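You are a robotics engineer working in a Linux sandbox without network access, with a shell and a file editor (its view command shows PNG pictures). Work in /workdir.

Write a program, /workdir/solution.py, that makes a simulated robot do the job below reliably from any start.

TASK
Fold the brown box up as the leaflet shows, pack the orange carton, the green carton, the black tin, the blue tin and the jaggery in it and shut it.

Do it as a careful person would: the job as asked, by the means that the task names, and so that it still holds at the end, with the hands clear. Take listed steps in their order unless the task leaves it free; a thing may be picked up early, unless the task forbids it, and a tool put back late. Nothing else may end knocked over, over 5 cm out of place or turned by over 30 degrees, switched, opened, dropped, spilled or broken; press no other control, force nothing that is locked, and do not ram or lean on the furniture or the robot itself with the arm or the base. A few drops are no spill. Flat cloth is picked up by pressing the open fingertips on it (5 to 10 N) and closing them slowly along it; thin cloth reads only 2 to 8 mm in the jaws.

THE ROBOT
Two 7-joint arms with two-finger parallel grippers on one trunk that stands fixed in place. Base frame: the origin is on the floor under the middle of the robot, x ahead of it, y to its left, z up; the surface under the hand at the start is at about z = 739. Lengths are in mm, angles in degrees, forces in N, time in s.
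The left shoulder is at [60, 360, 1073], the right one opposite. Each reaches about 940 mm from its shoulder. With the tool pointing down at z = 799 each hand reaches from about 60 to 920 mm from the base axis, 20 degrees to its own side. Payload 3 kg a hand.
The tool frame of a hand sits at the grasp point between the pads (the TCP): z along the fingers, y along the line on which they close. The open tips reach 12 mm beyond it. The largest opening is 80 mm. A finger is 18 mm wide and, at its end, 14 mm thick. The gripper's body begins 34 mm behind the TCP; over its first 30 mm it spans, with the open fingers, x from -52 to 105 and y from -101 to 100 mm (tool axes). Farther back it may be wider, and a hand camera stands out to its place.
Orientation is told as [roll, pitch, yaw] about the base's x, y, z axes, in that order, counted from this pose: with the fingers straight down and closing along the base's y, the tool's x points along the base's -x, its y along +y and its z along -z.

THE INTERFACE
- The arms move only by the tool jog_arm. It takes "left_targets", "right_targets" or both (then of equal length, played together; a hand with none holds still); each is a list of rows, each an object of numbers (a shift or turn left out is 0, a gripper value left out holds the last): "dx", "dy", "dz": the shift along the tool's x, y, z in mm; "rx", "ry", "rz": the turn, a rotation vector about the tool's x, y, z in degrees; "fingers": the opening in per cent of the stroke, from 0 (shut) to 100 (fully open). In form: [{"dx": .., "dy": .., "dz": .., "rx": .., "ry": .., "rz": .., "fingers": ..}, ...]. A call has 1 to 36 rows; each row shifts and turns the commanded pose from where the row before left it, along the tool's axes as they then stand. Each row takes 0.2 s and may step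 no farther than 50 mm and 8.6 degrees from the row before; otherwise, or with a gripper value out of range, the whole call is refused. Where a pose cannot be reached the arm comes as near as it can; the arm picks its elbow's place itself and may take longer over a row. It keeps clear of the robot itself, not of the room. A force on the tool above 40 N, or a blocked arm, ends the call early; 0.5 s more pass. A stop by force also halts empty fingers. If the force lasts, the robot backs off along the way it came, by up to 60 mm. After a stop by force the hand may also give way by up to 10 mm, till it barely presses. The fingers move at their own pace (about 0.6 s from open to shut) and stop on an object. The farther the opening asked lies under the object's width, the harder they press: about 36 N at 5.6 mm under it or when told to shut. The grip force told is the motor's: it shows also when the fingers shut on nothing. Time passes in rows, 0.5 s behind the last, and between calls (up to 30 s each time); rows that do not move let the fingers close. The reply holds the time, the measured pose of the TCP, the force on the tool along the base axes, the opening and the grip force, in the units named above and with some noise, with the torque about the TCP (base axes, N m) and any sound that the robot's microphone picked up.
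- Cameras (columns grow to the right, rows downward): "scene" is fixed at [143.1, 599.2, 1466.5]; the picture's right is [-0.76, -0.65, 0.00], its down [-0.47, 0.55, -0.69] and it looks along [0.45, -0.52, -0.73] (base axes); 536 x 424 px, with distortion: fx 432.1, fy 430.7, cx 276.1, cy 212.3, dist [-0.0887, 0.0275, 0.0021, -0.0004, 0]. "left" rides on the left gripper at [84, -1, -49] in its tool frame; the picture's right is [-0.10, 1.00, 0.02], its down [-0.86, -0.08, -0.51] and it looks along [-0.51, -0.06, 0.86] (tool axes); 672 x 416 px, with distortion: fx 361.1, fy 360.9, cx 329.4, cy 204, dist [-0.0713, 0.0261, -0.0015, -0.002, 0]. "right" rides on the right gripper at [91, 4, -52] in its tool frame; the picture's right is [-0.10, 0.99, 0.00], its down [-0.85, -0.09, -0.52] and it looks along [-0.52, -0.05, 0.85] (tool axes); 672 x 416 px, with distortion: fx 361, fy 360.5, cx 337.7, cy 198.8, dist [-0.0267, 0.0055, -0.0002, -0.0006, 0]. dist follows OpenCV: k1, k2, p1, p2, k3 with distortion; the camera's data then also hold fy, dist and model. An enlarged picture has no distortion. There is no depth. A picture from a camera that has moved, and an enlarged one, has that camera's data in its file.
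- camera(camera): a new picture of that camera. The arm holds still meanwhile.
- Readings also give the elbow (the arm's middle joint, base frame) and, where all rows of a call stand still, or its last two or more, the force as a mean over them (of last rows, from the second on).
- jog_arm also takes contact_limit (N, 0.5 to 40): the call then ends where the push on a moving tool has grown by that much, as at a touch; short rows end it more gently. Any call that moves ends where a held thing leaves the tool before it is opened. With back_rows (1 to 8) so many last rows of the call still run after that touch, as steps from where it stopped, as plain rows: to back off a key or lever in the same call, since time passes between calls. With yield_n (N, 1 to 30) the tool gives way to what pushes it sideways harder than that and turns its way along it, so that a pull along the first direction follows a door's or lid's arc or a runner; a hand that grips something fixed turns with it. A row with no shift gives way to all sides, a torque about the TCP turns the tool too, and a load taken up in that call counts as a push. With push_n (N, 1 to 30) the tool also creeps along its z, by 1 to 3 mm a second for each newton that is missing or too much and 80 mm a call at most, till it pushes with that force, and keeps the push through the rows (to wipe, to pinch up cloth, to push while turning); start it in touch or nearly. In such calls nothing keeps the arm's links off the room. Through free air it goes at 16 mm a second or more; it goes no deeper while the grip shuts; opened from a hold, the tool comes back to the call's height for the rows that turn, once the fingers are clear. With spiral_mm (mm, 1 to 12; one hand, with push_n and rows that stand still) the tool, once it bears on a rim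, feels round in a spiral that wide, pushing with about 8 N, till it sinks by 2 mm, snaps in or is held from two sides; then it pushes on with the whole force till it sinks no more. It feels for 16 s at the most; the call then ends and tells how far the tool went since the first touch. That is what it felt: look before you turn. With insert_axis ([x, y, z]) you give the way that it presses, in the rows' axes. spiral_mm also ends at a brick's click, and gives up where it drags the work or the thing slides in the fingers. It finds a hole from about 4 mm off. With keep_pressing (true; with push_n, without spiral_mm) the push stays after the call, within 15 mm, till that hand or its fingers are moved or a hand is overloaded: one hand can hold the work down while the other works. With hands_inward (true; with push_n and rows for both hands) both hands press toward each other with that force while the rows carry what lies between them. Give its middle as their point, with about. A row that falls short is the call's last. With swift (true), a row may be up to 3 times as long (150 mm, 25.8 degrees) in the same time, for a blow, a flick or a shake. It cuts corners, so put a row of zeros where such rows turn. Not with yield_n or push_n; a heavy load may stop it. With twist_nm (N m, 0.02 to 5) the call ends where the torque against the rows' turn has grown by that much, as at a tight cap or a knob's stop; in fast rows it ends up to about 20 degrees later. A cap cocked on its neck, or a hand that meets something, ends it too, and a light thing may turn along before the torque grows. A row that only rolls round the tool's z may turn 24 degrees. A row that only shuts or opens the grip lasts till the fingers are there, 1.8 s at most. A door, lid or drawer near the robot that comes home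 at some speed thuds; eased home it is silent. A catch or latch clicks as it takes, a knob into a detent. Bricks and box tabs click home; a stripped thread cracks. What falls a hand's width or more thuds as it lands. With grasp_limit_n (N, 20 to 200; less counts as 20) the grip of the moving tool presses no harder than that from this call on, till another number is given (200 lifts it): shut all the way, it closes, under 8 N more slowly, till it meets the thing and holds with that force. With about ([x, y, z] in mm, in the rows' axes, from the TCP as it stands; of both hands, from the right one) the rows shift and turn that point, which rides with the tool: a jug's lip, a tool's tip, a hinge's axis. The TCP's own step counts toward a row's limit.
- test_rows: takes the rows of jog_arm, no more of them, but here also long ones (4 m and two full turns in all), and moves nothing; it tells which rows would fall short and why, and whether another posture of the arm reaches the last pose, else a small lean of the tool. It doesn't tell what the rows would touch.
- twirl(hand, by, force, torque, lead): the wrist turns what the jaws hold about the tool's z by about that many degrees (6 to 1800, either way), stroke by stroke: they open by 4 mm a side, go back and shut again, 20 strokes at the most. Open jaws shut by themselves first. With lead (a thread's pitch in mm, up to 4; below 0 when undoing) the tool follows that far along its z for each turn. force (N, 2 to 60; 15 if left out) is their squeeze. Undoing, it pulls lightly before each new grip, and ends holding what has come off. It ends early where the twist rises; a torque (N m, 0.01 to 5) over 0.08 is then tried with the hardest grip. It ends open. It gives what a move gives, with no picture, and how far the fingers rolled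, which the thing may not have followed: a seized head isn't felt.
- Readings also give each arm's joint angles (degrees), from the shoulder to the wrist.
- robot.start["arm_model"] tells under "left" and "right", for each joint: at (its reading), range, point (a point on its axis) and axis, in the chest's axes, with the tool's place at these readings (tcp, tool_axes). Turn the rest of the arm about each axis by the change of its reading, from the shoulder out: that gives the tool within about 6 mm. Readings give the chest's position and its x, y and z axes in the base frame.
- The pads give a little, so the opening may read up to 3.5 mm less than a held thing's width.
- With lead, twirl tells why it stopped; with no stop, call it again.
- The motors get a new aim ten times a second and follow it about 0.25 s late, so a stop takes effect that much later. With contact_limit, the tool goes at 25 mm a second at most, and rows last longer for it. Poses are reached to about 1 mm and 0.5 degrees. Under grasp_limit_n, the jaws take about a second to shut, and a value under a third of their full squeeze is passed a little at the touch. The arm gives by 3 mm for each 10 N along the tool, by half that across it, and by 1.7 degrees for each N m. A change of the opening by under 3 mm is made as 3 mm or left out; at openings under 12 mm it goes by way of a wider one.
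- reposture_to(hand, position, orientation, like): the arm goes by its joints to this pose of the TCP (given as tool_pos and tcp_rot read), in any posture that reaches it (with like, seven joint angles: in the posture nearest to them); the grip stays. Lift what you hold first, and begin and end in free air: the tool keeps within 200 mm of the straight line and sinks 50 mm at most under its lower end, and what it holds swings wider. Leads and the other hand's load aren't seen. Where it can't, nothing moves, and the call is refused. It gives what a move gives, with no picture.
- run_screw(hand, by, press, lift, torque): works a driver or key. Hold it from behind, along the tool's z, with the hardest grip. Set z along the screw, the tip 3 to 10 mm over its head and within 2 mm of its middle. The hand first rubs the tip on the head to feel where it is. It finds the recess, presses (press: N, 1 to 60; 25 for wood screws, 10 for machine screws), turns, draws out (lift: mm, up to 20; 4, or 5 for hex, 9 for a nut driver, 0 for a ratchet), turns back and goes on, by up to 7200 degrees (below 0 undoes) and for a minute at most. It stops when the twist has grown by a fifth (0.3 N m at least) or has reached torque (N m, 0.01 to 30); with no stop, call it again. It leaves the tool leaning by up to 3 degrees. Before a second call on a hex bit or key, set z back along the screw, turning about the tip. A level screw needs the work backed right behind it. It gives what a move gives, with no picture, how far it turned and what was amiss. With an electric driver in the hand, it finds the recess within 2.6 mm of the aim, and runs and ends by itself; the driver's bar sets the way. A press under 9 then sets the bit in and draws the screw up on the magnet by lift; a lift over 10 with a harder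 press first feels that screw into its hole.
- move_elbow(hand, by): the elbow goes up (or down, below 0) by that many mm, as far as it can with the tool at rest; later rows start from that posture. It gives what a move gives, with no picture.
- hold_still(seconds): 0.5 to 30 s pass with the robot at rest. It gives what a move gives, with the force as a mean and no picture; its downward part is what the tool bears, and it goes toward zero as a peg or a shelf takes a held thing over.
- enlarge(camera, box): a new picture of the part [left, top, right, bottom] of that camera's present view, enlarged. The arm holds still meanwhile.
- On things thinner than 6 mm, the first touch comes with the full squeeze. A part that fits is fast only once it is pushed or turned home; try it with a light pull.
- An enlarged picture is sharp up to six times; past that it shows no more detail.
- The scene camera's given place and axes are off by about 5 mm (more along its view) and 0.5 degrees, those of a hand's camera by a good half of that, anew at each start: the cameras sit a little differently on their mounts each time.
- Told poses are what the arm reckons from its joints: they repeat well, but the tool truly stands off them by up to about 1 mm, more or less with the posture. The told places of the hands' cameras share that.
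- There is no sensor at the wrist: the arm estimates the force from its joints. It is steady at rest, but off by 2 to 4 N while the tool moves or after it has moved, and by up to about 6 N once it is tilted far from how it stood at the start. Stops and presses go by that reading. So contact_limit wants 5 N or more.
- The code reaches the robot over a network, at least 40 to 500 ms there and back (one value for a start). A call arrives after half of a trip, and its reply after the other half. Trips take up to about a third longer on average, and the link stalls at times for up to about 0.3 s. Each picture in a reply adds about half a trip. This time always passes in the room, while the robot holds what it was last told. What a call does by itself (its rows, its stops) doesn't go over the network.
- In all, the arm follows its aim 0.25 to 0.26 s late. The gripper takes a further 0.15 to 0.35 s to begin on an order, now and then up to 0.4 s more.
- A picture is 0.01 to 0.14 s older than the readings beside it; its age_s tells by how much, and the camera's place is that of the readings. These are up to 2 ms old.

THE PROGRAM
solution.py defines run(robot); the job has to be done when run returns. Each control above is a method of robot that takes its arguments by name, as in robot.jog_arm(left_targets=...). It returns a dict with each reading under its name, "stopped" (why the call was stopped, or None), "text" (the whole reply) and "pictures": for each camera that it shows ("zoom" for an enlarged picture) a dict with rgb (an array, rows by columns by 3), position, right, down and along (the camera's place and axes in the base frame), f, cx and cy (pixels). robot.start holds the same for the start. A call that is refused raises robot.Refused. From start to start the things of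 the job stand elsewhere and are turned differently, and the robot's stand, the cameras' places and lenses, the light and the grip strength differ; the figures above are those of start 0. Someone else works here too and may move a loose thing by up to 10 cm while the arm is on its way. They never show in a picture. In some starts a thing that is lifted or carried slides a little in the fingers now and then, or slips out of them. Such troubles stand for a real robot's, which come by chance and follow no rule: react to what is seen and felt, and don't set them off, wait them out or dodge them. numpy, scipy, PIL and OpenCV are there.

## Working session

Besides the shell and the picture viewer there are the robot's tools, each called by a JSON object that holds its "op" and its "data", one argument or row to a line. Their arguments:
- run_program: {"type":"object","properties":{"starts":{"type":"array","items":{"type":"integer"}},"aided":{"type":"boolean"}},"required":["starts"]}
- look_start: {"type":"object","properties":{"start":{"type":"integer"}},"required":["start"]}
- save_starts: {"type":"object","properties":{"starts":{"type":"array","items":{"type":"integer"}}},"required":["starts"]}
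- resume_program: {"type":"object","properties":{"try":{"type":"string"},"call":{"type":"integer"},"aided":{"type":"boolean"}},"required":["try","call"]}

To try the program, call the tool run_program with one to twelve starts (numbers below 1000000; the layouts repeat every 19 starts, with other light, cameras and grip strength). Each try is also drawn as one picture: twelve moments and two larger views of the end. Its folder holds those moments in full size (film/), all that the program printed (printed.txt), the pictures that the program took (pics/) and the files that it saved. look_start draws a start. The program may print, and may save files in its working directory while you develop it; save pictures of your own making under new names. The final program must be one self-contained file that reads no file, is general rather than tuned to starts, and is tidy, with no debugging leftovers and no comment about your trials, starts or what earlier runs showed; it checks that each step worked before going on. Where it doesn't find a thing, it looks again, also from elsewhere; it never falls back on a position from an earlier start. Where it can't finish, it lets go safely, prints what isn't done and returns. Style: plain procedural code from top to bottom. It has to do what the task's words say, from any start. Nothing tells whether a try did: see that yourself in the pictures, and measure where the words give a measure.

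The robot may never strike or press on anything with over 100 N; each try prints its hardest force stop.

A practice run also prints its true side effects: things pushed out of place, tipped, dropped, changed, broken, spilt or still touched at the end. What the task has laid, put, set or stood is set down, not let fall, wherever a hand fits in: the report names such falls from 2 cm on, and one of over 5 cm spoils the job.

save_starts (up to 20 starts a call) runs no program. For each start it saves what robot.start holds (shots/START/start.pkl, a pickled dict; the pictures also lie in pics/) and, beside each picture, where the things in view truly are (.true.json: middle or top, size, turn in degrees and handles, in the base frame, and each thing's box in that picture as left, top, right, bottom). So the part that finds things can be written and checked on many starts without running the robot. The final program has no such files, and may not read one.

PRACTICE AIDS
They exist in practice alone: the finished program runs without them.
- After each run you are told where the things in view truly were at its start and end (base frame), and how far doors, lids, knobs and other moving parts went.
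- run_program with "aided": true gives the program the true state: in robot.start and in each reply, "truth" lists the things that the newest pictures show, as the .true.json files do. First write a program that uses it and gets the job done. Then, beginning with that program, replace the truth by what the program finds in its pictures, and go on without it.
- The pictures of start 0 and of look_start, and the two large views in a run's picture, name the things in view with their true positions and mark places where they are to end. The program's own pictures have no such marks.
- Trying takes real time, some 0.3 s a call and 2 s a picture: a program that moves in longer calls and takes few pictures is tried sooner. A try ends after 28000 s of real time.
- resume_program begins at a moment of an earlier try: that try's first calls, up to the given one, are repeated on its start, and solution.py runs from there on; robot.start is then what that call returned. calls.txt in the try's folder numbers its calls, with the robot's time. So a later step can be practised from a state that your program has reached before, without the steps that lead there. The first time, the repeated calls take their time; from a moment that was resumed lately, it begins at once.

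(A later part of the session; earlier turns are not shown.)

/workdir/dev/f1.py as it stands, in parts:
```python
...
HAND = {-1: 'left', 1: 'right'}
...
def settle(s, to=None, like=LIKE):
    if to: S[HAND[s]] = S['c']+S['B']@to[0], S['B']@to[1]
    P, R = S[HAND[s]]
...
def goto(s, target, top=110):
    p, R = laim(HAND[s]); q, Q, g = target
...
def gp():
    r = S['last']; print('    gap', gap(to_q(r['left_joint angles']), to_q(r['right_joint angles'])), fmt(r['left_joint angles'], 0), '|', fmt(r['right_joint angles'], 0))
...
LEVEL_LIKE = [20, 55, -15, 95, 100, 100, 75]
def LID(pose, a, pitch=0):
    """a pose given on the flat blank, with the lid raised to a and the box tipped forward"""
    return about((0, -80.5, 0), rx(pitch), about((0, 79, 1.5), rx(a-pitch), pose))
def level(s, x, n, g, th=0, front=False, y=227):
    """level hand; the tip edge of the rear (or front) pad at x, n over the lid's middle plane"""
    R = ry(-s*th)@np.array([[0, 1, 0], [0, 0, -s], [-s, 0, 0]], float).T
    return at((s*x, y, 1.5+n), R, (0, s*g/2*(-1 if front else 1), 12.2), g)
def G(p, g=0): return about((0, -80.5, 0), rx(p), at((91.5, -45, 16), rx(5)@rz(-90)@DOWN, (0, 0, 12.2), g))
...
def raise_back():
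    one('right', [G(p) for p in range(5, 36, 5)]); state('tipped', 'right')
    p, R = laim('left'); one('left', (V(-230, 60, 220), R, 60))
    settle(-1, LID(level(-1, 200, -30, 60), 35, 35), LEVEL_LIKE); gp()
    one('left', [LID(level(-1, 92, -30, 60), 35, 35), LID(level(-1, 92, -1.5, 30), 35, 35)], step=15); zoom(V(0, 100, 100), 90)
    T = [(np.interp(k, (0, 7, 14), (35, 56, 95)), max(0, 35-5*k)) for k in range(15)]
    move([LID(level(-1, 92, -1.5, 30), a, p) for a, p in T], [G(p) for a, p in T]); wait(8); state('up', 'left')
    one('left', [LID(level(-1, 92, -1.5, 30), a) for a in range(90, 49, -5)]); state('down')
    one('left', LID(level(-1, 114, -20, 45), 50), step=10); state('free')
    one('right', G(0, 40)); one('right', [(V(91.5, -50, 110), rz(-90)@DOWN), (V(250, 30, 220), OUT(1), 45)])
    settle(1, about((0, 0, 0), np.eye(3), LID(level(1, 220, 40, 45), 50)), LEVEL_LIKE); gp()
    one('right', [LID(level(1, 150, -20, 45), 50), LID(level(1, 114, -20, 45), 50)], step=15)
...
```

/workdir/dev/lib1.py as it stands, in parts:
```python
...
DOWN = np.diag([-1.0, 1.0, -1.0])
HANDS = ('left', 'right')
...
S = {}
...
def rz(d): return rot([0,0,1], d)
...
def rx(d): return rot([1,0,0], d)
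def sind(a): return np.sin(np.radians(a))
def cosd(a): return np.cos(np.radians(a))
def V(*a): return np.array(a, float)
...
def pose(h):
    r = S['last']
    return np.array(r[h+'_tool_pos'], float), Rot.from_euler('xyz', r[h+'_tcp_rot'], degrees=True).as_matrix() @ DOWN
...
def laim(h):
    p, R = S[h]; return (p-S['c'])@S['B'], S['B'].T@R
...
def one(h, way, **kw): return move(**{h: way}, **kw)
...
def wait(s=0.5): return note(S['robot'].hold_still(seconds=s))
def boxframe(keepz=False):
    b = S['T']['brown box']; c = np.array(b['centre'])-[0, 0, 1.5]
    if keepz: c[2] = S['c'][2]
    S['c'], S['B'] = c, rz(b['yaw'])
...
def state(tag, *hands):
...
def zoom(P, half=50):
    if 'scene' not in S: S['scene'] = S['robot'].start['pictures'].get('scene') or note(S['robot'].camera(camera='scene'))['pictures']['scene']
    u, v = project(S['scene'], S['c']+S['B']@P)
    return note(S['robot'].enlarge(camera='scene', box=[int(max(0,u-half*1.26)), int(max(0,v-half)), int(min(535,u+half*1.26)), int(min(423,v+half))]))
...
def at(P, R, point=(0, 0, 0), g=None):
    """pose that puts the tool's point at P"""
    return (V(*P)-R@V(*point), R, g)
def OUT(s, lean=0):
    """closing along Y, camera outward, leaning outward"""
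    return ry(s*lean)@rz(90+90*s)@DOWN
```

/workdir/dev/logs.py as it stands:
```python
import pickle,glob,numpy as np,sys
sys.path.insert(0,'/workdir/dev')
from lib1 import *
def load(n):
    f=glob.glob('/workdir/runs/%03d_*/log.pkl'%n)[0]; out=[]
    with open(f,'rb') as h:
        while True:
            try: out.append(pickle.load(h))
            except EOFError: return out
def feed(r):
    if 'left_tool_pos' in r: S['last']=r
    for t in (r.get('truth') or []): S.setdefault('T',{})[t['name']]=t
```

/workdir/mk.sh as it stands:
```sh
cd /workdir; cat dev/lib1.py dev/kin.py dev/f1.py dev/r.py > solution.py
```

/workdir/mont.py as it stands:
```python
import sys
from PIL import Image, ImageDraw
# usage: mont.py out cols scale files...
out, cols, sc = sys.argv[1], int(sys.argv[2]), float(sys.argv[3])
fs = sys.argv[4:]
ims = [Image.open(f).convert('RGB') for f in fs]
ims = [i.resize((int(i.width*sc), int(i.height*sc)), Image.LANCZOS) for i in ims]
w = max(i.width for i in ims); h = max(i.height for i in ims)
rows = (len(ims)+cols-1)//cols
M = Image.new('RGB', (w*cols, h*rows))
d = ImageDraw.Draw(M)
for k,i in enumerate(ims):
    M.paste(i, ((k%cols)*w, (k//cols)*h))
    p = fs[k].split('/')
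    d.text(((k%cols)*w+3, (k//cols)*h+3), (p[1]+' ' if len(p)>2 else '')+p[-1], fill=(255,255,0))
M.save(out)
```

{"op": "resume_program", "data": {
  "try": "049_start16",
  "call": 129,
  "aided": true
}}

```text
start 16: the program ran to its end; ended at 411 s after 55 calls; force stops 1, the hardest at 40 N; side effects: remedy box right dust is still touched; remedy box left dust is still touched; picture: runs/050_start16/film.png
truly, at the start (base frame, mm): brown box middle [518.0, 111.0, 740.0], turned -86.0 degrees; orange carton middle [744.0, -231.0, 756.0], turned 180.0 degrees; brown box inside top [520.0, 111.0, 742.0], turned -86.0 degrees; green carton middle [721.0, -153.0, 756.0], turned 133.0 degrees; black tin middle [598.0, -153.0, 756.0], turned 74.0 degrees; blue tin middle [646.0, -273.0, 756.0], turned 70.0 degrees; jaggery middle [525.0, -240.0, 757.0], turned -138.0 degrees; yellow towel middle [407.0, -579.0, 759.0], its own corners [[430.0, -688.0, 739.0], [479.0, -633.0, 753.0], [352.0, -453.0, 739.0], [437.0, -653.0, 782.0]], 18% lying open; remedy board middle [633.0, -220.0, 742.0], turned -79.0 degrees; brown box front wall middle [414.0, 103.0, 740.0], turned to -0.0 degrees (shut 90.0, open 0.0); brown box back wall middle [622.0, 118.0, 740.0], turned to -0.0 degrees (shut 90.0, open 0.0); brown box right side middle [527.0, -5.0, 740.0], turned to 0.0 degrees (shut 90.0, open 0.0); brown box left side middle [510.0, 227.0, 740.0], turned to 0.0 degrees (shut 90.0, open 0.0); brown box wall top middle [386.0, 101.0, 740.0], turned to -0.0 degrees (shut 90.0, open 0.0); brown box right front ear middle [422.0, -13.0, 740.0], turned to -0.0 degrees (shut 90.0, open 0.0); brown box left front ear middle [405.0, 220.0,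 740.0], turned to -0.0 degrees (shut 90.0, open 0.0)
truly, at the end (base frame, mm): brown box middle [480.0, 77.0, 744.0], turned -79.0 degrees; brown box inside top [482.0, 77.0, 745.0], turned -79.0 degrees; black tin middle [598.0, -153.0, 756.0], turned 74.0 degrees; jaggery middle [525.0, -240.0, 757.0], turned -138.0 degrees; brown box right lid wing middle [677.0, 9.0, 824.0], turned to 0.2 degrees (shut 90.0, open 0.0); brown box left lid wing middle [630.0, 196.0, 832.0], turned to 92.3 degrees (shut 90.0, open 0.0); brown box lid flap middle [729.0, 129.0, 875.0], turned to -1.0 degrees (shut 90.0, open 0.0); brown box lid middle [655.0, 112.0, 818.0], turned to 0.3 degrees (shut 90.0, open 0.0); brown box right back ear middle [564.0, 29.0, 771.0], turned to 95.1 degrees (shut 90.0, open 0.0); brown box back wall middle [578.0, 96.0, 759.0], turned to 36.7 degrees (shut 90.0, open 0.0); brown box left back ear middle [540.0, 153.0, 766.0], turned to 95.3 degrees (shut 90.0, open 0.0); brown box right side middle [497.0, -12.0, 772.0], turned to 90.3 degrees (shut 90.0, open 0.0); brown box left side middle [463.0, 167.0, 765.0], turned to 90.3 degrees (shut 90.0, open 0.0); remedy board middle [633.0, -220.0, 742.0], turned -79.0 degrees; remedy leaflet middle [989.0, 73.0, 871.0], turned -85.0 degrees; brown box wall top middle [405.0, 64.0, 794.0], turned to 89.4 degrees (shut 90.0, open 0.0)
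truly, parts that move: brown box front wall turns from 90 (shut) to 0 (open) degrees: -0 at the start, -0 to 89.9 on the way, 89.4 at the end; brown box back wall turns from 90 (shut) to 0 (open) degrees: -0 at the start, -2.3 to 46.6 on the way, 36.7 at the end; brown box right side turns from 90 (shut) to 0 (open) degrees: 0 at the start, 0 to 90.8 on the way, 90.3 at the end; brown box left side turns from 90 (shut) to 0 (open) degrees: 0 at the start, 0 to 90.3 on the way, 90.3 at the end; brown box wall top turns from 90 (shut) to 0 (open) degrees: -0 at the start, -0 to 89.5 on the way, 89.4 at the end; brown box right front ear turns from 90 (shut) to 0 (open) degrees: -0 at the start, -0 to 89.8 on the way, 89.6 at the end; brown box left front ear turns from 90 (shut) to 0 (open) degrees: -0 at the start, -0 to 89.6 on the way, 89.6 at the end; brown box inner wall turns from 90 (shut) to 0 (open) degrees: 108.5 at the start, 89.7 to 109.1 on the way, 89.7 at the end
8 ear30: r(82.4,127.6,20.9)F(1,-1,2)g0.0 box(0,0,1)y-85t0 RS=90 LS=90 LBE=-32 RBE=29 RFE=90 WT=90 IW=90 FW=89 RW=1 LFE=90
9 ear90: r(50.1,96.0,21.4)F(-0,1,2)g0.0 RBE=100
10 ear160: r(61.1,41.2,24.1)F(-1,-0,1)g0.0 RBE=161
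12 off: RBE=96
24 ear30: l(-83.3,128.3,21.6)F(-1,-0,0)g0.0 box(0,1,1)y-85t0 LBE=28
25 ear90: l(-51.1,96.7,21.1)F(0,3,0)g0.0 box(-0,-1,1)y-85t0 LBE=98
26 ear160: l(-61.9,42.2,24.3)F(2,0,1)g0.0 box(0,0,1)y-85t0 LBE=161
28 off: LBE=96
31 tipped: r(90.9,-68.6,42.8)F(0,1,-1)g2.7 box(-0,-16,46)y-85t35 BW=-2 LID=-1
    gap (291, 2, 6) 5,48,-28,100,94,112,90 | 9,35,35,129,-116,41,-44
37 up: l(-104.0,52.9,147.7)F(-2,1,1)g29.6 box(-0,-1,2)y-85t1 BW=0 LID=8
38 down: box(0,0,2)y-85t1 LID=1
39 free: box(0,0,2)y-85t0 LID=0
    gap (331, 8, 8) 10,53,-23,99,100,105,72 | 18,48,-17,98,99,100,76
45 grip: l(-126.0,174.9,115.2)F(-2,-0,2)g2.7 r(126.2,174.3,114.6)F(-1,-2,0)g0.0 box(-5,-7,2)y-82t0 LW=-2 BW=42 LID=7
47 w65: l(-104.7,147.0,138.5)F(-1,1,2)g3.0 r(103.9,147.1,137.6)F(1,0,-1)g0.0 box(7,-8,3)y-79t1 RBE=95 LW=59 BW=46 LID=5
    gap (65, 8, 8) 43,26,-30,124,143,28,58 | 52,41,-20,96,146,13,63
50 w110: l(-90.8,145.0,139.5)F(-4,1,0)g20.1 r(90.1,144.2,139.2)F(3,-1,-0)g20.1 box(34,-28,2)y-76t1 LBE=95 LW=27 BW=47 RW=0 LID=1
51 off: box(36,-31,1)y-75t0 BW=41 LID=0
52 p95: l(-100.6,176.9,114.4)F(-6,-1,-0)g55.1 r(101.3,176.5,113.1)F(5,1,-0)g55.1 box(33,-44,7)y-79t3 LW=81 BW=35 RW=3
53 p120: l(-95.8,167.9,121.8)F(-20,1,1)g27.7 r(96.1,167.6,119.9)F(14,-1,-1)g28.1 box(29,-50,8)y-80t4 LW=102 BW=36 LID=-2
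   FORCE stopped in row 10 (left hand): the force on the tool passed its limit at 40 N (the reading
55 stopped: box(28,-45,5)y-80t2 LW=92 RW=0 LID=0 FL=-1 STOP
```

```bash
cd /workdir; python - <<'E'
import sys; sys.path.insert(0,'dev')
from logs import *
L=load(50)
for i,r in enumerate(L):
    feed(r); S['n']=i
    if i==18: boxframe()
    if 36<=i<=45: S['shown']=dict(S.get('shown',{})); state('','left','right')
E
python mont.py /tmp/m.png 2 1 $(ls runs/050_start16/pics/*zoom.png | tail -4)
```

```text
36 : l(-104.0,52.7,147.5)F(-2,1,-0)g29.6 r(91.1,-46.8,28.4)F(1,-1,1)g3.0 box(-0,-1,2)y-84t1 RS=91 LS=90 LBE=96 RBE=96 RFE=90 WT=90 IW=90 FW=89 RW=1 LID=9 LFE=90
37 : l(-104.0,52.9,147.7)F(-2,1,1)g29.6 r(91.2,-46.9,28.3)F(1,-1,1)g3.0 box(-0,-1,2)y-85t1 RS=90 LID=8
38 : l(-104.3,163.9,123.9)F(-2,1,-2)g29.6 r(91.1,-46.9,28.7)F(2,-1,1)g2.7 box(0,0,2)y-85t1 LID=1
39 : l(-125.8,172.8,116.2)F(-1,-1,2)g44.5 r(91.0,-46.6,28.3)F(2,-1,0)g2.7 box(0,0,2)y-85t0 LID=0
40 : l(-125.6,172.9,116.2)F(-2,-1,2)g44.5 r(91.0,-46.6,28.2)F(2,-1,1)g39.9 box(0,0,1)y-85t0
41 : l(-125.6,172.9,116.1)F(-2,1,2)g44.5 r(249.9,30.5,220.3)F(0,-1,-0)g44.8 box(-0,-1,1)y-85t0 BW=43
42 : l(-125.7,172.9,116.2)F(-2,0,-0)g44.5 r(231.9,126.3,154.9)F(0,-0,-0)g44.8 box(-0,-1,1)y-84t0 BW=42
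43 : l(-125.8,172.9,116.2)F(-3,-0,-0)g44.5 r(126.3,172.2,116.6)F(-0,-1,0)g44.8 box(-5,-5,1)y-82t0
44 : l(-125.9,174.8,115.2)F(-2,-1,2)g2.7 r(126.2,174.3,114.6)F(-1,-2,0)g0.0 box(-5,-7,2)y-82t0 LW=-2 LID=7
45 : l(-126.0,174.9,115.2)F(-2,-0,2)g2.7 r(126.2,174.3,114.6)F(-1,-2,0)g0.0
```

View /tmp/m.png

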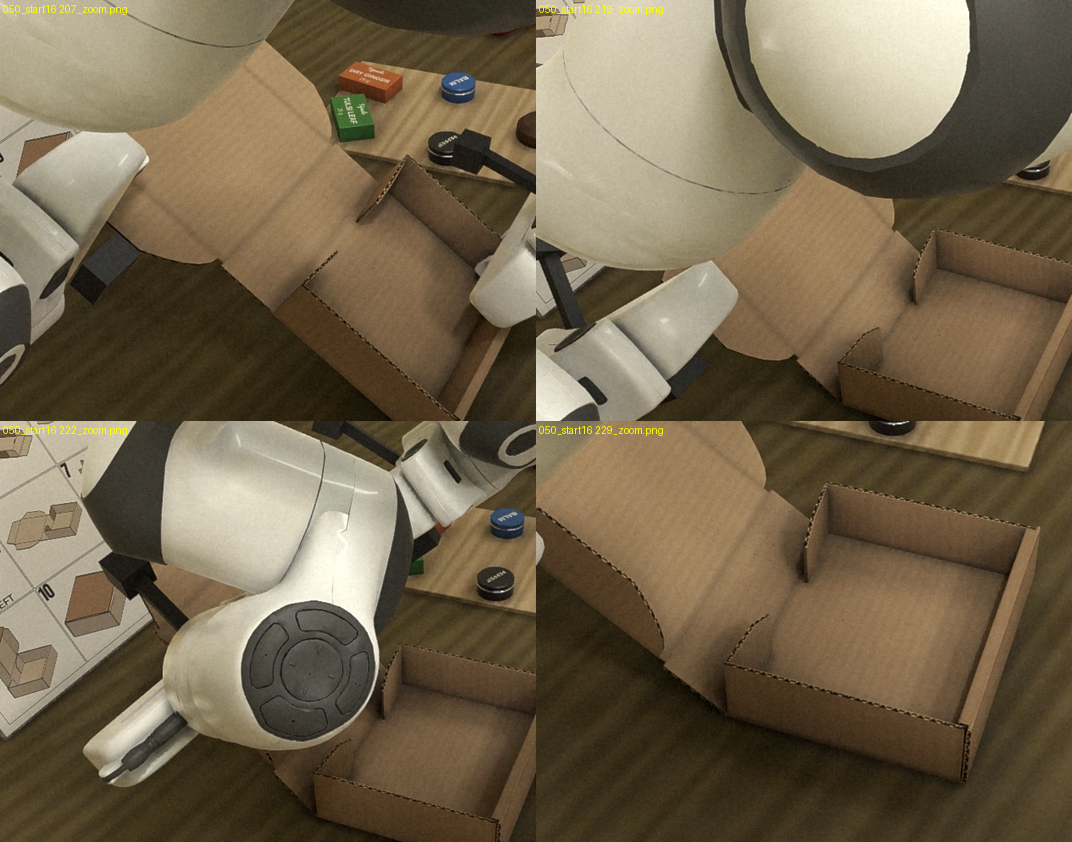

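```bash
cd /workdir; python - <<'E'
s=open('dev/f1.py').read()
a=s.index("    one('left', [LID(level(-1, 92, -1.5, 30), a) for a in range(90, 49")
s=s[:a]+'''    one('left', [LID(level(-1, 92, -1.5, 30), a) for a in range(90, 54, -5)]); one('left', LID(level(-1, 100, -1.5, 3), 55)); one('left', shut(LID(level(-1, 100, -1.5, 3), 55))); state('down', 'left')
def second():
    one('right', G(0, 40)); one('right', [(V(91.5, -50, 110), rz(-90)@DOWN), (V(250, 30, 220), OUT(1), 60)])
    settle(1, LID(level(1, 220, 40, 60), 55), LEVEL_LIKE); state('second')
def shut(pose): return (*pose[:2], 0)
def W(s, b, r, g, th, front=False, a=55): return LID(level(s, 87+r*cosd(b)+1.5*sind(b), r*sind(b)-1.5*cosd(b), g, th, front), a)
def PW(s, b, a=55):
    if b < 90: return LID(level(s, 87+41*cosd(b)+1.5*sind(b), 41*sind(b)-8, 50, 0, True), a)
    return W(s, b, 33, 33*sind(b)-1.5*cosd(b)+np.interp(b, (95, 115), (17, 2)), 0, True, a)
def wing(s):
    h = HAND[s]
    one(h, [LID(level(s, 150, -30, 60), 55), LID(level(s, 110, -30, 60), 55)], step=15)
    one(h, shut(laim(h))); state('grip', *HANDS)
    one(h, [shut(W(s, b, 23, 3, b)) for b in range(4, 69, 4)]); wait(5); state('w68', *HANDS); gp()
    one(h, [shut(W(s, b, 23, 3, b)) for b in range(68, 31, -4)]); one(h, (*laim(h), 30)); state('open')
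    one(h, [(laim(h)[0]-30*laim(h)[1][:, 2], laim(h)[1]), LID(level(s, 140, 13, 50, 0, True), 55)], step=15); state('off')
    for b0, b1 in ((30, 60), (60, 90), (90, 120), (120, 165)): one(h, [PW(s, b) for b in range(b0, b1+1, 5)], step=8); state('p%d' % b1, *HANDS)
    one(h, shut(PW(s, 175))); wait(8); state('pinch', *HANDS)
def unwing(s, a=55):
    one(HAND[s], [PW(s, b, a) for b in range(165, 74, -10)]+[LID(level(s, 150, 24, 55, 0, True), a), LID(level(s, 200, 24, 45), a)], step=20); state('off')
def flap():
    one('left', [shut(PW(-1, 175, a)) for a in range(55, 86, 5)]); state('upright')
    p, R = laim('right'); one('right', (V(230, 60, 280), R)); settle(1, (V(170, 60, 310), OUT(1)))
    a = 85
    def F(c, r, g): return LID(at((15, 277.3+r*cosd(c)+1.5*sind(c), 1.5+r*sind(c)-1.5*cosd(c)), rx(-90)@OUT(1), (0, -g/2, 12.2), g), a)
    goto(1, F(-25, 37, 50), 290); zoom(V(0, 80, 150), 90)
    for c0 in (0, 35, 70): one('right', [F(c, 34, 50) for c in range(c0, c0+36, 5)], step=8); state('f%d' % (c0+35), *HANDS)
    zoom(V(0, 80, 150), 90); state('f'); gp()
'''
open('dev/f1.py','w').write(s)
E
cat > dev/r.py <<'E'
def job():
    boxframe(); S['c'][2] = 738.5
    one('left', [LID(level(-1, 92, -1.5, 30), a) for a in range(90, 54, -5)]); one('left', LID(level(-1, 100, -1.5, 3), 55)); one('left', shut(LID(level(-1, 100, -1.5, 3), 55))); state('down', 'left')
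    second(); wing(1); one('left', (*laim('left'), 60)); wing(-1); unwing(1); flap()
E
sh mk.sh; sed -n '164,168p' runs/050_start16/calls.txt
```

```text
164 359.0 s enlarge
165 362.7 s jog_arm
166 371.3 s hold_still
167 373.6 s jog_arm
168 374.8 s jog_arm
```

```bash
cd /workdir && cat mk.sh && cat dev/lib1.py && cat dev/r.py
```

```text
cd /workdir; cat dev/lib1.py dev/kin.py dev/f1.py dev/r.py > solution.py
import numpy as np, cv2, pickle
from scipy.spatial.transform import Rotation as Rot
np.set_printoptions(precision=1, suppress=True, linewidth=200)
DOWN = np.diag([-1.0, 1.0, -1.0])
HANDS = ('left', 'right')
SGN = {'left': -1, 'right': 1}
S = {}
class Stop(Exception): pass
def run(robot):
    begin(robot)
    try: job()
    except Stop: zoom(V(0, 0, 20), 70); state('stopped')
def rot(axis, deg):
    a = np.array(axis, float)
    return Rot.from_rotvec(a/np.linalg.norm(a)*np.radians(deg)).as_matrix()
def rz(d): return rot([0,0,1], d)
def ry(d): return rot([0,1,0], d)
def rx(d): return rot([1,0,0], d)
def sind(a): return np.sin(np.radians(a))
def cosd(a): return np.cos(np.radians(a))
def V(*a): return np.array(a, float)
def begin(robot):
    S['robot'] = robot; S['last'] = robot.start; S['T'] = {}
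    note(robot.start)
    for h in HANDS: S[h] = pose(h)
def note(r):
    if 'left_tool_pos' in r: S['last'] = r
    with open(S.get('log', 'log.pkl'), 'ab') as f: pickle.dump({k: v for k, v in r.items() if k != 'pictures'}, f)
    S['n'] = S.get('n', -1)+1
    for l in r['text'].split('\n'):
        if 'out of reach' in l: print('   !!', l[:22], '..', l[l.rfind('row '):][:150]); gp(); raise Stop()
        if 'click' in l or 'thud' in l: print('   sound:', l[:100])
    for t in (r.get('truth') or []): S['T'][t['name']] = t
    return r
def pose(h):
    r = S['last']
    return np.array(r[h+'_tool_pos'], float), Rot.from_euler('xyz', r[h+'_tcp_rot'], degrees=True).as_matrix() @ DOWN
def force(h): return np.array(S['last'][h+'_ft_force'])
def local(h):
    p, R = pose(h); return (p-S['c'])@S['B'], S['B'].T@R
def laim(h):
    p, R = S[h]; return (p-S['c'])@S['B'], S['B'].T@R
def split(ways, step, turn):
    """the ways cut into equal numbers of short steps, as base-frame poses"""
    steps = {h: [] for h in ways}; now = {h: S[h] for h in ways}
    for k in range(max(map(len, ways.values()))):
        legs = {}
        for h in ways:
            q, Q, *g = ways[h][min(k, len(ways[h])-1)]
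            legs[h] = (*now[h], q-now[h][0], Rot.from_matrix(now[h][1].T@Q).as_rotvec(), g[0] if g else None)
            now[h] = (q, Q)
        n = max(int(np.ceil(max(1, np.linalg.norm(d)/step, np.degrees(np.linalg.norm(v))/turn))) for p, R, d, v, g in legs.values())
        for h, (p, R, d, v, g) in legs.items():
            steps[h] += [(p+d*i/n, R@Rot.from_rotvec(v*i/n).as_matrix(), g) for i in range(1, n+1)]
    return steps
def as_rows(start, steps):
    rows = []
    for (p, R, *_), (q, Q, g) in zip([start]+steps, steps):
        rows.append(dict(zip(('dx', 'dy', 'dz', 'rx', 'ry', 'rz'), map(float, np.r_[R.T@(q-p), Rot.from_matrix(R.T@Q).as_rotvec(degrees=True)]))))
        if g is not None: rows[-1]['fingers'] = float(np.clip(g/0.8, 0, 100))
    return rows
def move(left=None, right=None, step=45, turn=8, **kw):
    """ways in the work frame S['c'], S['B']"""
    ways = {h: [(S['c']+S['B']@p, S['B']@R, *g) for p, R, *g in (w if isinstance(w, list) else [w])] for h, w in (('left', left), ('right', right)) if w is not None}
    while all(ways.values()):
        ways = split(ways, step+1e-6, turn+1e-6); done = 36
        r = note(S['robot'].jog_arm(**{h+'_targets': as_rows(S[h], ways[h][:36]) for h in ways}, **kw))
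        for h in ways: S[h] = pose(h) if r['stopped'] else ways[h][:36][-1][:2]
        if r['stopped']:
            if 'passed its limit' in r['stopped']: print('   FORCE', r['stopped'][:90]); raise Stop()
            if 'left the tool' not in r['stopped']: break
            done = int(r['stopped'].split('row ')[1].split()[0])-1; print('   (left tool)')
        ways = {h: w[done:] for h, w in ways.items()}
    return r
def one(h, way, **kw): return move(**{h: way}, **kw)
def both(f, **kw): return move(left=f(-1), right=f(1), **kw)
def wait(s=0.5): return note(S['robot'].hold_still(seconds=s))
def boxframe(keepz=False):
    b = S['T']['brown box']; c = np.array(b['centre'])-[0, 0, 1.5]
    if keepz: c[2] = S['c'][2]
    S['c'], S['B'] = c, rz(b['yaw'])
SHORT = {'right side':'RS','left side':'LS','front wall':'FW','back wall':'BW','wall top':'WT','inner wall':'IW','lid':'LID','lid flap':'FL','right front ear':'RFE','left front ear':'LFE','right back ear':'RBE','left back ear':'LBE','right lid wing':'RW','left lid wing':'LW'}
LONG = {v: 'brown box '+k for k, v in SHORT.items()}
def ang(n): return S['T'][LONG[n]]['now']
def fmt(v, d=1): return ','.join('%.*f' % (d, x) for x in v)
def state(tag, *hands):
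    r = S['last']; s = '%d %s:' % (S['n'], tag)
    for k in hands:
        s += ' %s(%s)F(%s)g%.1f' % (k[0], fmt(local(k)[0]), fmt(force(k)@S['B'], 0), r[k+'_opening'])
    old = S.setdefault('shown', {})
    for n, t in S['T'].items():
        if n == 'brown box': v = ' box(%s)y%.0ft%.0f' % (fmt((t['centre']-S['c'])@S['B'], 0), t['yaw'], t['tilt'])
        elif 'now' in t: v = ' %s=%d' % (SHORT.get(n[10:], n[10:]), round(t['now']))
        else: continue
        if old.get(n, v if v.endswith('=0') else None) != v: s += v
        old[n] = v
    if r['stopped']: s += ' STOP'
    print(s)
def project(pic, P):
    d = np.asarray(P, float) - pic['position']
    z = d @ np.array(pic['along']); x = d @ np.array(pic['right'])/z; y = d @ np.array(pic['down'])/z
    k1,k2,p1,p2,k3 = pic.get('dist', [0]*5)
    r2 = x*x+y*y; k = 1+k1*r2+k2*r2*r2+k3*r2**3
    u = x*k+2*p1*x*y+p2*(r2+2*x*x); v = y*k+p1*(r2+2*y*y)+2*p2*x*y
    return np.stack([pic['f']*u+pic['cx'], pic.get('fy', pic['f'])*v+pic['cy']], -1)
def zoom(P, half=50):
    if 'scene' not in S: S['scene'] = S['robot'].start['pictures'].get('scene') or note(S['robot'].camera(camera='scene'))['pictures']['scene']
    u, v = project(S['scene'], S['c']+S['B']@P)
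    return note(S['robot'].enlarge(camera='scene', box=[int(max(0,u-half*1.26)), int(max(0,v-half)), int(min(535,u+half*1.26)), int(min(423,v+half))]))
def look(cam): return note(S['robot'].camera(camera=cam))
def at(P, R, point=(0, 0, 0), g=None):
    """pose that puts the tool's point at P"""
    return (V(*P)-R@V(*point), R, g)
def OUT(s, lean=0):
    """closing along Y, camera outward, leaning outward"""
    return ry(s*lean)@rz(90+90*s)@DOWN
def job():
    boxframe(); S['c'][2] = 738.5
    one('left', [LID(level(-1, 92, -1.5, 30), a) for a in range(90, 54, -5)]); one('left', LID(level(-1, 100, -1.5, 3), 55)); one('left', shut(LID(level(-1, 100, -1.5, 3), 55))); state('down', 'left')
    second(); wing(1); one('left', (*laim('left'), 60)); wing(-1); unwing(1); flap()
```

```bash
cd /workdir && cat dev/f1.py
```

```text
def mark(t): pass
HAND = {-1: 'left', 1: 'right'}
LIKE = [-30, 30, 55, 135, -30, 30, -55]
def locate(): zoom(V(0, 0, 20), 70); boxframe('c' in S)
def heel(s, x, y, z, lean, g=60): return at((s*x, y, z), OUT(s, lean), (9, 0, 12.2), g)
def toe(s, x, y, z, lean, d=0, g=60): return at((s*x, y, z), OUT(s, lean), (-9, 0, 12.2-d), g)
def settle(s, to=None, like=LIKE):
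    if to: S[HAND[s]] = S['c']+S['B']@to[0], S['B']@to[1]
    P, R = S[HAND[s]]
    try: note(S['robot'].reposture_to(hand=HAND[s], position=P.tolist(), orientation=Rot.from_matrix(R@DOWN).as_euler('xyz', degrees=True).tolist(), like=like))
    except S['robot'].Refused as e: print('refused', e); raise Stop()
def goto(s, target, top=110):
    p, R = laim(HAND[s]); q, Q, g = target
    one(HAND[s], [(V(p[0], p[1], max(p[2], top)), R), (V(q[0], q[1], max(q[2], top)), Q, g)]); one(HAND[s], target, step=15)
def press(s, x, y, lean):
    goto(s, heel(s, x, y, 12, lean, 75))
    one(HAND[s], heel(s, x, y, -3, lean, 75), step=3)
def clear(s, top=110):
    h = HAND[s]
    p, R = laim(h)
    park = (V(520, S['c'][1]-s*230, S['c'][2]+top+30)-S['c'])@S['B']
    one(h, [(p+[0, 0, 10], R), (p+[0, 0, 25], R), (V(p[0], p[1], max(p[2]+25, top)), R), (park, S['B'].T@rz(-80)@OUT(s))])
    settle(s)
def gp():
    r = S['last']; print('    gap', gap(to_q(r['left_joint angles']), to_q(r['right_joint angles'])), fmt(r['left_joint angles'], 0), '|', fmt(r['right_joint angles'], 0))
def crease_sides():
    press(1, 118, 15, 15)
    R = ry(-2.5)@rz(90)@DOWN
    A = lambda a, r, z=0: at((91.5-r*cosd(a), 15, z+r*sind(a)), R, (0, 35, 12.2), 70)
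    goto(-1, A(0, 240, 15))
    move([A(0, 240, 5), A(0, 238), A(0, 234), A(0, 227.2)])
    move([A(a, 227.2) for a in range(1, 37)]); wait(5); state('T', 'left')
    move([A(a, 227.2) for a in range(35, 9, -2)]+[A(10, 245)]); state('low')
    clear(1); clear(-1); locate(); state('free')
    press(-1, 118, 15, 15)
    F = lambda a: toe(1, 228*cosd(a)-91.5, 15, 228*sind(a), min(3+3*a, 34-0.4*a), min(5+a, 12))
    goto(1, heel(1, 175, 15, 1.5, 12))
    move(None, [F(a) for a in (3, 4, 6, 8, *range(10, 51, 4))], step=12); wait(5); state('T2', *HANDS)
    move(None, [F(a) for a in range(50, 9, -4)]+[heel(1, 190, 15, 30, 20)]); state('low')
    clear(-1); clear(1); locate(); state('free')
def raise_side(s):
    def Q(a):
        lean, d = np.interp(a, (15, 28, 90, 140), (12, 25, 25, 15)), min(13, 6.5+a/10)
        r = 50.2 if a <= 65 else 50.2-d
        return toe(s, 91.5+r*cosd(a)+1.5*sind(a)-(2 if a < 65 else 0), 0, 1.5+r*sind(a)-1.5*cosd(a), lean, d if a <= 65 else 0)
    goto(s, heel(s, 175, 0, 1.5, 12))
    one(HAND[s], [Q(a) for a in range(15, 141, 5)], step=8); state('side', HAND[s])
    for a in (150, 160): one(HAND[s], [Q(a-5), Q(a)], step=8); state('side', HAND[s])
    zoom(V(s*70, 0, 10), 50); wait(8); state('side', *HANDS)
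    one(HAND[s], [Q(a) for a in range(160, 69, -10)]+[heel(s, 150, 0, 40, 20)]); state('off')
ROD = np.array([(x, k*y, z) for x in (-9, 9) for k in (-1, 1) for y, z in ((14, 12.2), (19, -10))])
def lean(toward, deg): return rot(np.cross([0, 0, 1], toward), deg)
def against(o, D, N, R, r, low):
    """the shut fingers touch the face through o with direction D and normal N at radius r, their lowest point at low"""
    pts = ROD@R.T; tip = R@V(0, 0, 12.2)
    return (o+(r-tip@D)*D+(1.5-(pts@N).min())*N+V(0, 0, low-pts[:, 2].min()), R, 0)
def fold_ear(w, s, e, x=94, top=165):
    def E(b, dz=0):
        D, N = V(-s*sind(b), e*cosd(b), 0), V(s*cosd(b), e*sind(b), 0)
        return against(V(s*x, e*75.8, 0), D, N, ry(s*np.interp(b, (60, 120), (14, 0)))@rx(-e*np.interp(b, (0, 60, 90, 120), (0, 10, 10, 0))*(e < 0))@OUT(w), np.interp(b, (20, 90), (52, 42)), np.interp(b, (0, 90, 130), (7, 8, 12))+dz)
    goto(w, E(-52))
    for b0, b1 in ((-45, 30), (30, 90), (90, top)):
        one(HAND[w], [E(b) for b in np.linspace(b0, b1, 10)]); state('ear%d' % b1, HAND[w])
    wait(8)
    one(HAND[w], [E(b) for b in np.linspace(top, 70, 8)]+[E(70, 50)]); state('off')
def about(o, T, pose): return (V(*o)+T@(pose[0]-V(*o)), T@pose[1], *pose[2:])
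def crease_front():
    R = rz(-90)@DOWN
    G = lambda side, g: about((91.5, 0, 1.5), ry(90-side), at((91.5, -42, 9), R, (0, 0, 12.2), g))
    p, Q = laim('right'); one('right', (p, rz(-135)@DOWN))
    goto(1, G(90, 40)); one('right', G(90, 0)); state('grip', 'right')
    one('right', [about((0, -79, 1.5), rx(b), G(90, 0)) for b in range(6, 43, 6)]); wait(5); state('held')
    one('right', [about((0, -79, 1.5), rx(b), G(90, 0)) for b in range(42, -1, -7)]); one('right', G(90, 40)); state('down')
    clear(1)
def lift_front():
    def A(y, z, roll, d=0, x=53): return at((x, y, z), rx(roll)@OUT(1), (0, 25, 12.2-d), 50)
    def W(a):
        r = np.interp(a, (40, 70), (103, 106))
        return A(-79-r*cosd(a)-1.5*sind(a), r*sind(a), np.interp(a, (50, 90), (18, 5)), np.clip((r*sind(a)-6)/0.95, 0, 15))
    goto(1, A(-205, 6, 18))
    one('right', [W(a) for a in range(10, 91, 4)], step=8); state('w90', 'right')
    one('right', [A(-80.5+38*sind(c), 52+36*cosd(c), 5) for c in range(10, 91, 10)]); state('c90', 'right'); zoom(V(0, -70, 30), 50); wait(3)
    one('right', [A(-80.5+38*sind(c), 52+36*cosd(c), 5) for c in range(80, 29, -10)]+[A(-110, 80, 5), A(-125, 75, 5), A(-125, 115, 5)]); state('off', 'right')
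def RG(y, z, g): return at((51, y, z), OUT(1), (0, -g/2, 12.2), g)
def RC(c):
    r = np.interp(c, (0, 66), (32, 46)); y = -72.5+r*cosd(c)+1.5*sind(c)
    return RG(y, 51.3-r*sind(c)+1.5*cosd(c), y+81.5)
def roll_front():
    goto(1, RG(-150, 62, 50), 125)
    one('right', [RG(-110, 64, 50), RG(-80, 66, 50), RG(-60, 64, 50), RG(-42, 54, 50)]+[RC(c) for c in range(0, 31, 5)], step=5); state('r2', 'right')
    clear(-1)
def click():
    one('right', [RC(c) for c in range(30, 67, 4)]); state('c66', 'right')
    one('right', [RG(g-80.5, 9.5, g) for g in range(25, 9, -3)]); state('close', 'right')
    p, R = laim('right'); one('right', (p, R, 0)); state('pinch', 'right')
    one('right', (p, R, 40)); state('open', 'right')
LEVEL_LIKE = [20, 55, -15, 95, 100, 100, 75]
def LID(pose, a, pitch=0):
    """a pose given on the flat blank, with the lid raised to a and the box tipped forward"""
    return about((0, -80.5, 0), rx(pitch), about((0, 79, 1.5), rx(a-pitch), pose))
def level(s, x, n, g, th=0, front=False, y=227):
    """level hand; the tip edge of the rear (or front) pad at x, n over the lid's middle plane"""
    R = ry(-s*th)@np.array([[0, 1, 0], [0, 0, -s], [-s, 0, 0]], float).T
    return at((s*x, y, 1.5+n), R, (0, s*g/2*(-1 if front else 1), 12.2), g)
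def G(p, g=0): return about((0, -80.5, 0), rx(p), at((91.5, -45, 16), rx(5)@rz(-90)@DOWN, (0, 0, 12.2), g))
def take_side():
    p, Q = laim('right'); one('right', (p, rz(-135)@DOWN)); goto(1, G(0, 40)); one('right', G(0))
def raise_back():
    one('right', [G(p) for p in range(5, 36, 5)]); state('tipped', 'right')
    p, R = laim('left'); one('left', (V(-230, 60, 220), R, 60))
    settle(-1, LID(level(-1, 200, -30, 60), 35, 35), LEVEL_LIKE); gp()
    one('left', [LID(level(-1, 92, -30, 60), 35, 35), LID(level(-1, 92, -1.5, 30), 35, 35)], step=15); zoom(V(0, 100, 100), 90)
    T = [(np.interp(k, (0, 7, 14), (35, 56, 95)), max(0, 35-5*k)) for k in range(15)]
    move([LID(level(-1, 92, -1.5, 30), a, p) for a, p in T], [G(p) for a, p in T]); wait(8); state('up', 'left')
    one('left', [LID(level(-1, 92, -1.5, 30), a) for a in range(90, 54, -5)]); one('left', LID(level(-1, 100, -1.5, 3), 55)); one('left', shut(LID(level(-1, 100, -1.5, 3), 55))); state('down', 'left')
def second():
    one('right', G(0, 40)); one('right', [(V(91.5, -50, 110), rz(-90)@DOWN), (V(250, 30, 220), OUT(1), 60)])
    settle(1, LID(level(1, 220, 40, 60), 55), LEVEL_LIKE); state('second')
def shut(pose): return (*pose[:2], 0)
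def W(s, b, r, g, th, front=False, a=55): return LID(level(s, 87+r*cosd(b)+1.5*sind(b), r*sind(b)-1.5*cosd(b), g, th, front), a)
def PW(s, b, a=55):
    if b < 90: return LID(level(s, 87+41*cosd(b)+1.5*sind(b), 41*sind(b)-8, 50, 0, True), a)
    return W(s, b, 33, 33*sind(b)-1.5*cosd(b)+np.interp(b, (95, 115), (17, 2)), 0, True, a)
def wing(s):
    h = HAND[s]
    one(h, [LID(level(s, 150, -30, 60), 55), LID(level(s, 110, -30, 60), 55)], step=15)
    one(h, shut(laim(h))); state('grip', *HANDS)
    one(h, [shut(W(s, b, 23, 3, b)) for b in range(4, 69, 4)]); wait(5); state('w68', *HANDS); gp()
    one(h, [shut(W(s, b, 23, 3, b)) for b in range(68, 31, -4)]); one(h, (*laim(h), 30)); state('open')
    one(h, [(laim(h)[0]-30*laim(h)[1][:, 2], laim(h)[1]), LID(level(s, 140, 13, 50, 0, True), 55)], step=15); state('off')
    for b0, b1 in ((30, 60), (60, 90), (90, 120), (120, 165)): one(h, [PW(s, b) for b in range(b0, b1+1, 5)], step=8); state('p%d' % b1, *HANDS)
    one(h, shut(PW(s, 175))); wait(8); state('pinch', *HANDS)
def unwing(s, a=55):
    one(HAND[s], [PW(s, b, a) for b in range(165, 74, -10)]+[LID(level(s, 150, 24, 55, 0, True), a), LID(level(s, 200, 24, 45), a)], step=20); state('off')
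def flap():
    one('left', [shut(PW(-1, 175, a)) for a in range(55, 86, 5)]); state('upright')
    p, R = laim('right'); one('right', (V(230, 60, 280), R)); settle(1, (V(170, 60, 310), OUT(1)))
    a = 85
    def F(c, r, g): return LID(at((15, 277.3+r*cosd(c)+1.5*sind(c), 1.5+r*sind(c)-1.5*cosd(c)), rx(-90)@OUT(1), (0, -g/2, 12.2), g), a)
    goto(1, F(-25, 37, 50), 290); zoom(V(0, 80, 150), 90)
    for c0 in (0, 35, 70): one('right', [F(c, 34, 50) for c in range(c0, c0+36, 5)], step=8); state('f%d' % (c0+35), *HANDS)
    zoom(V(0, 80, 150), 90); state('f'); gp()
```

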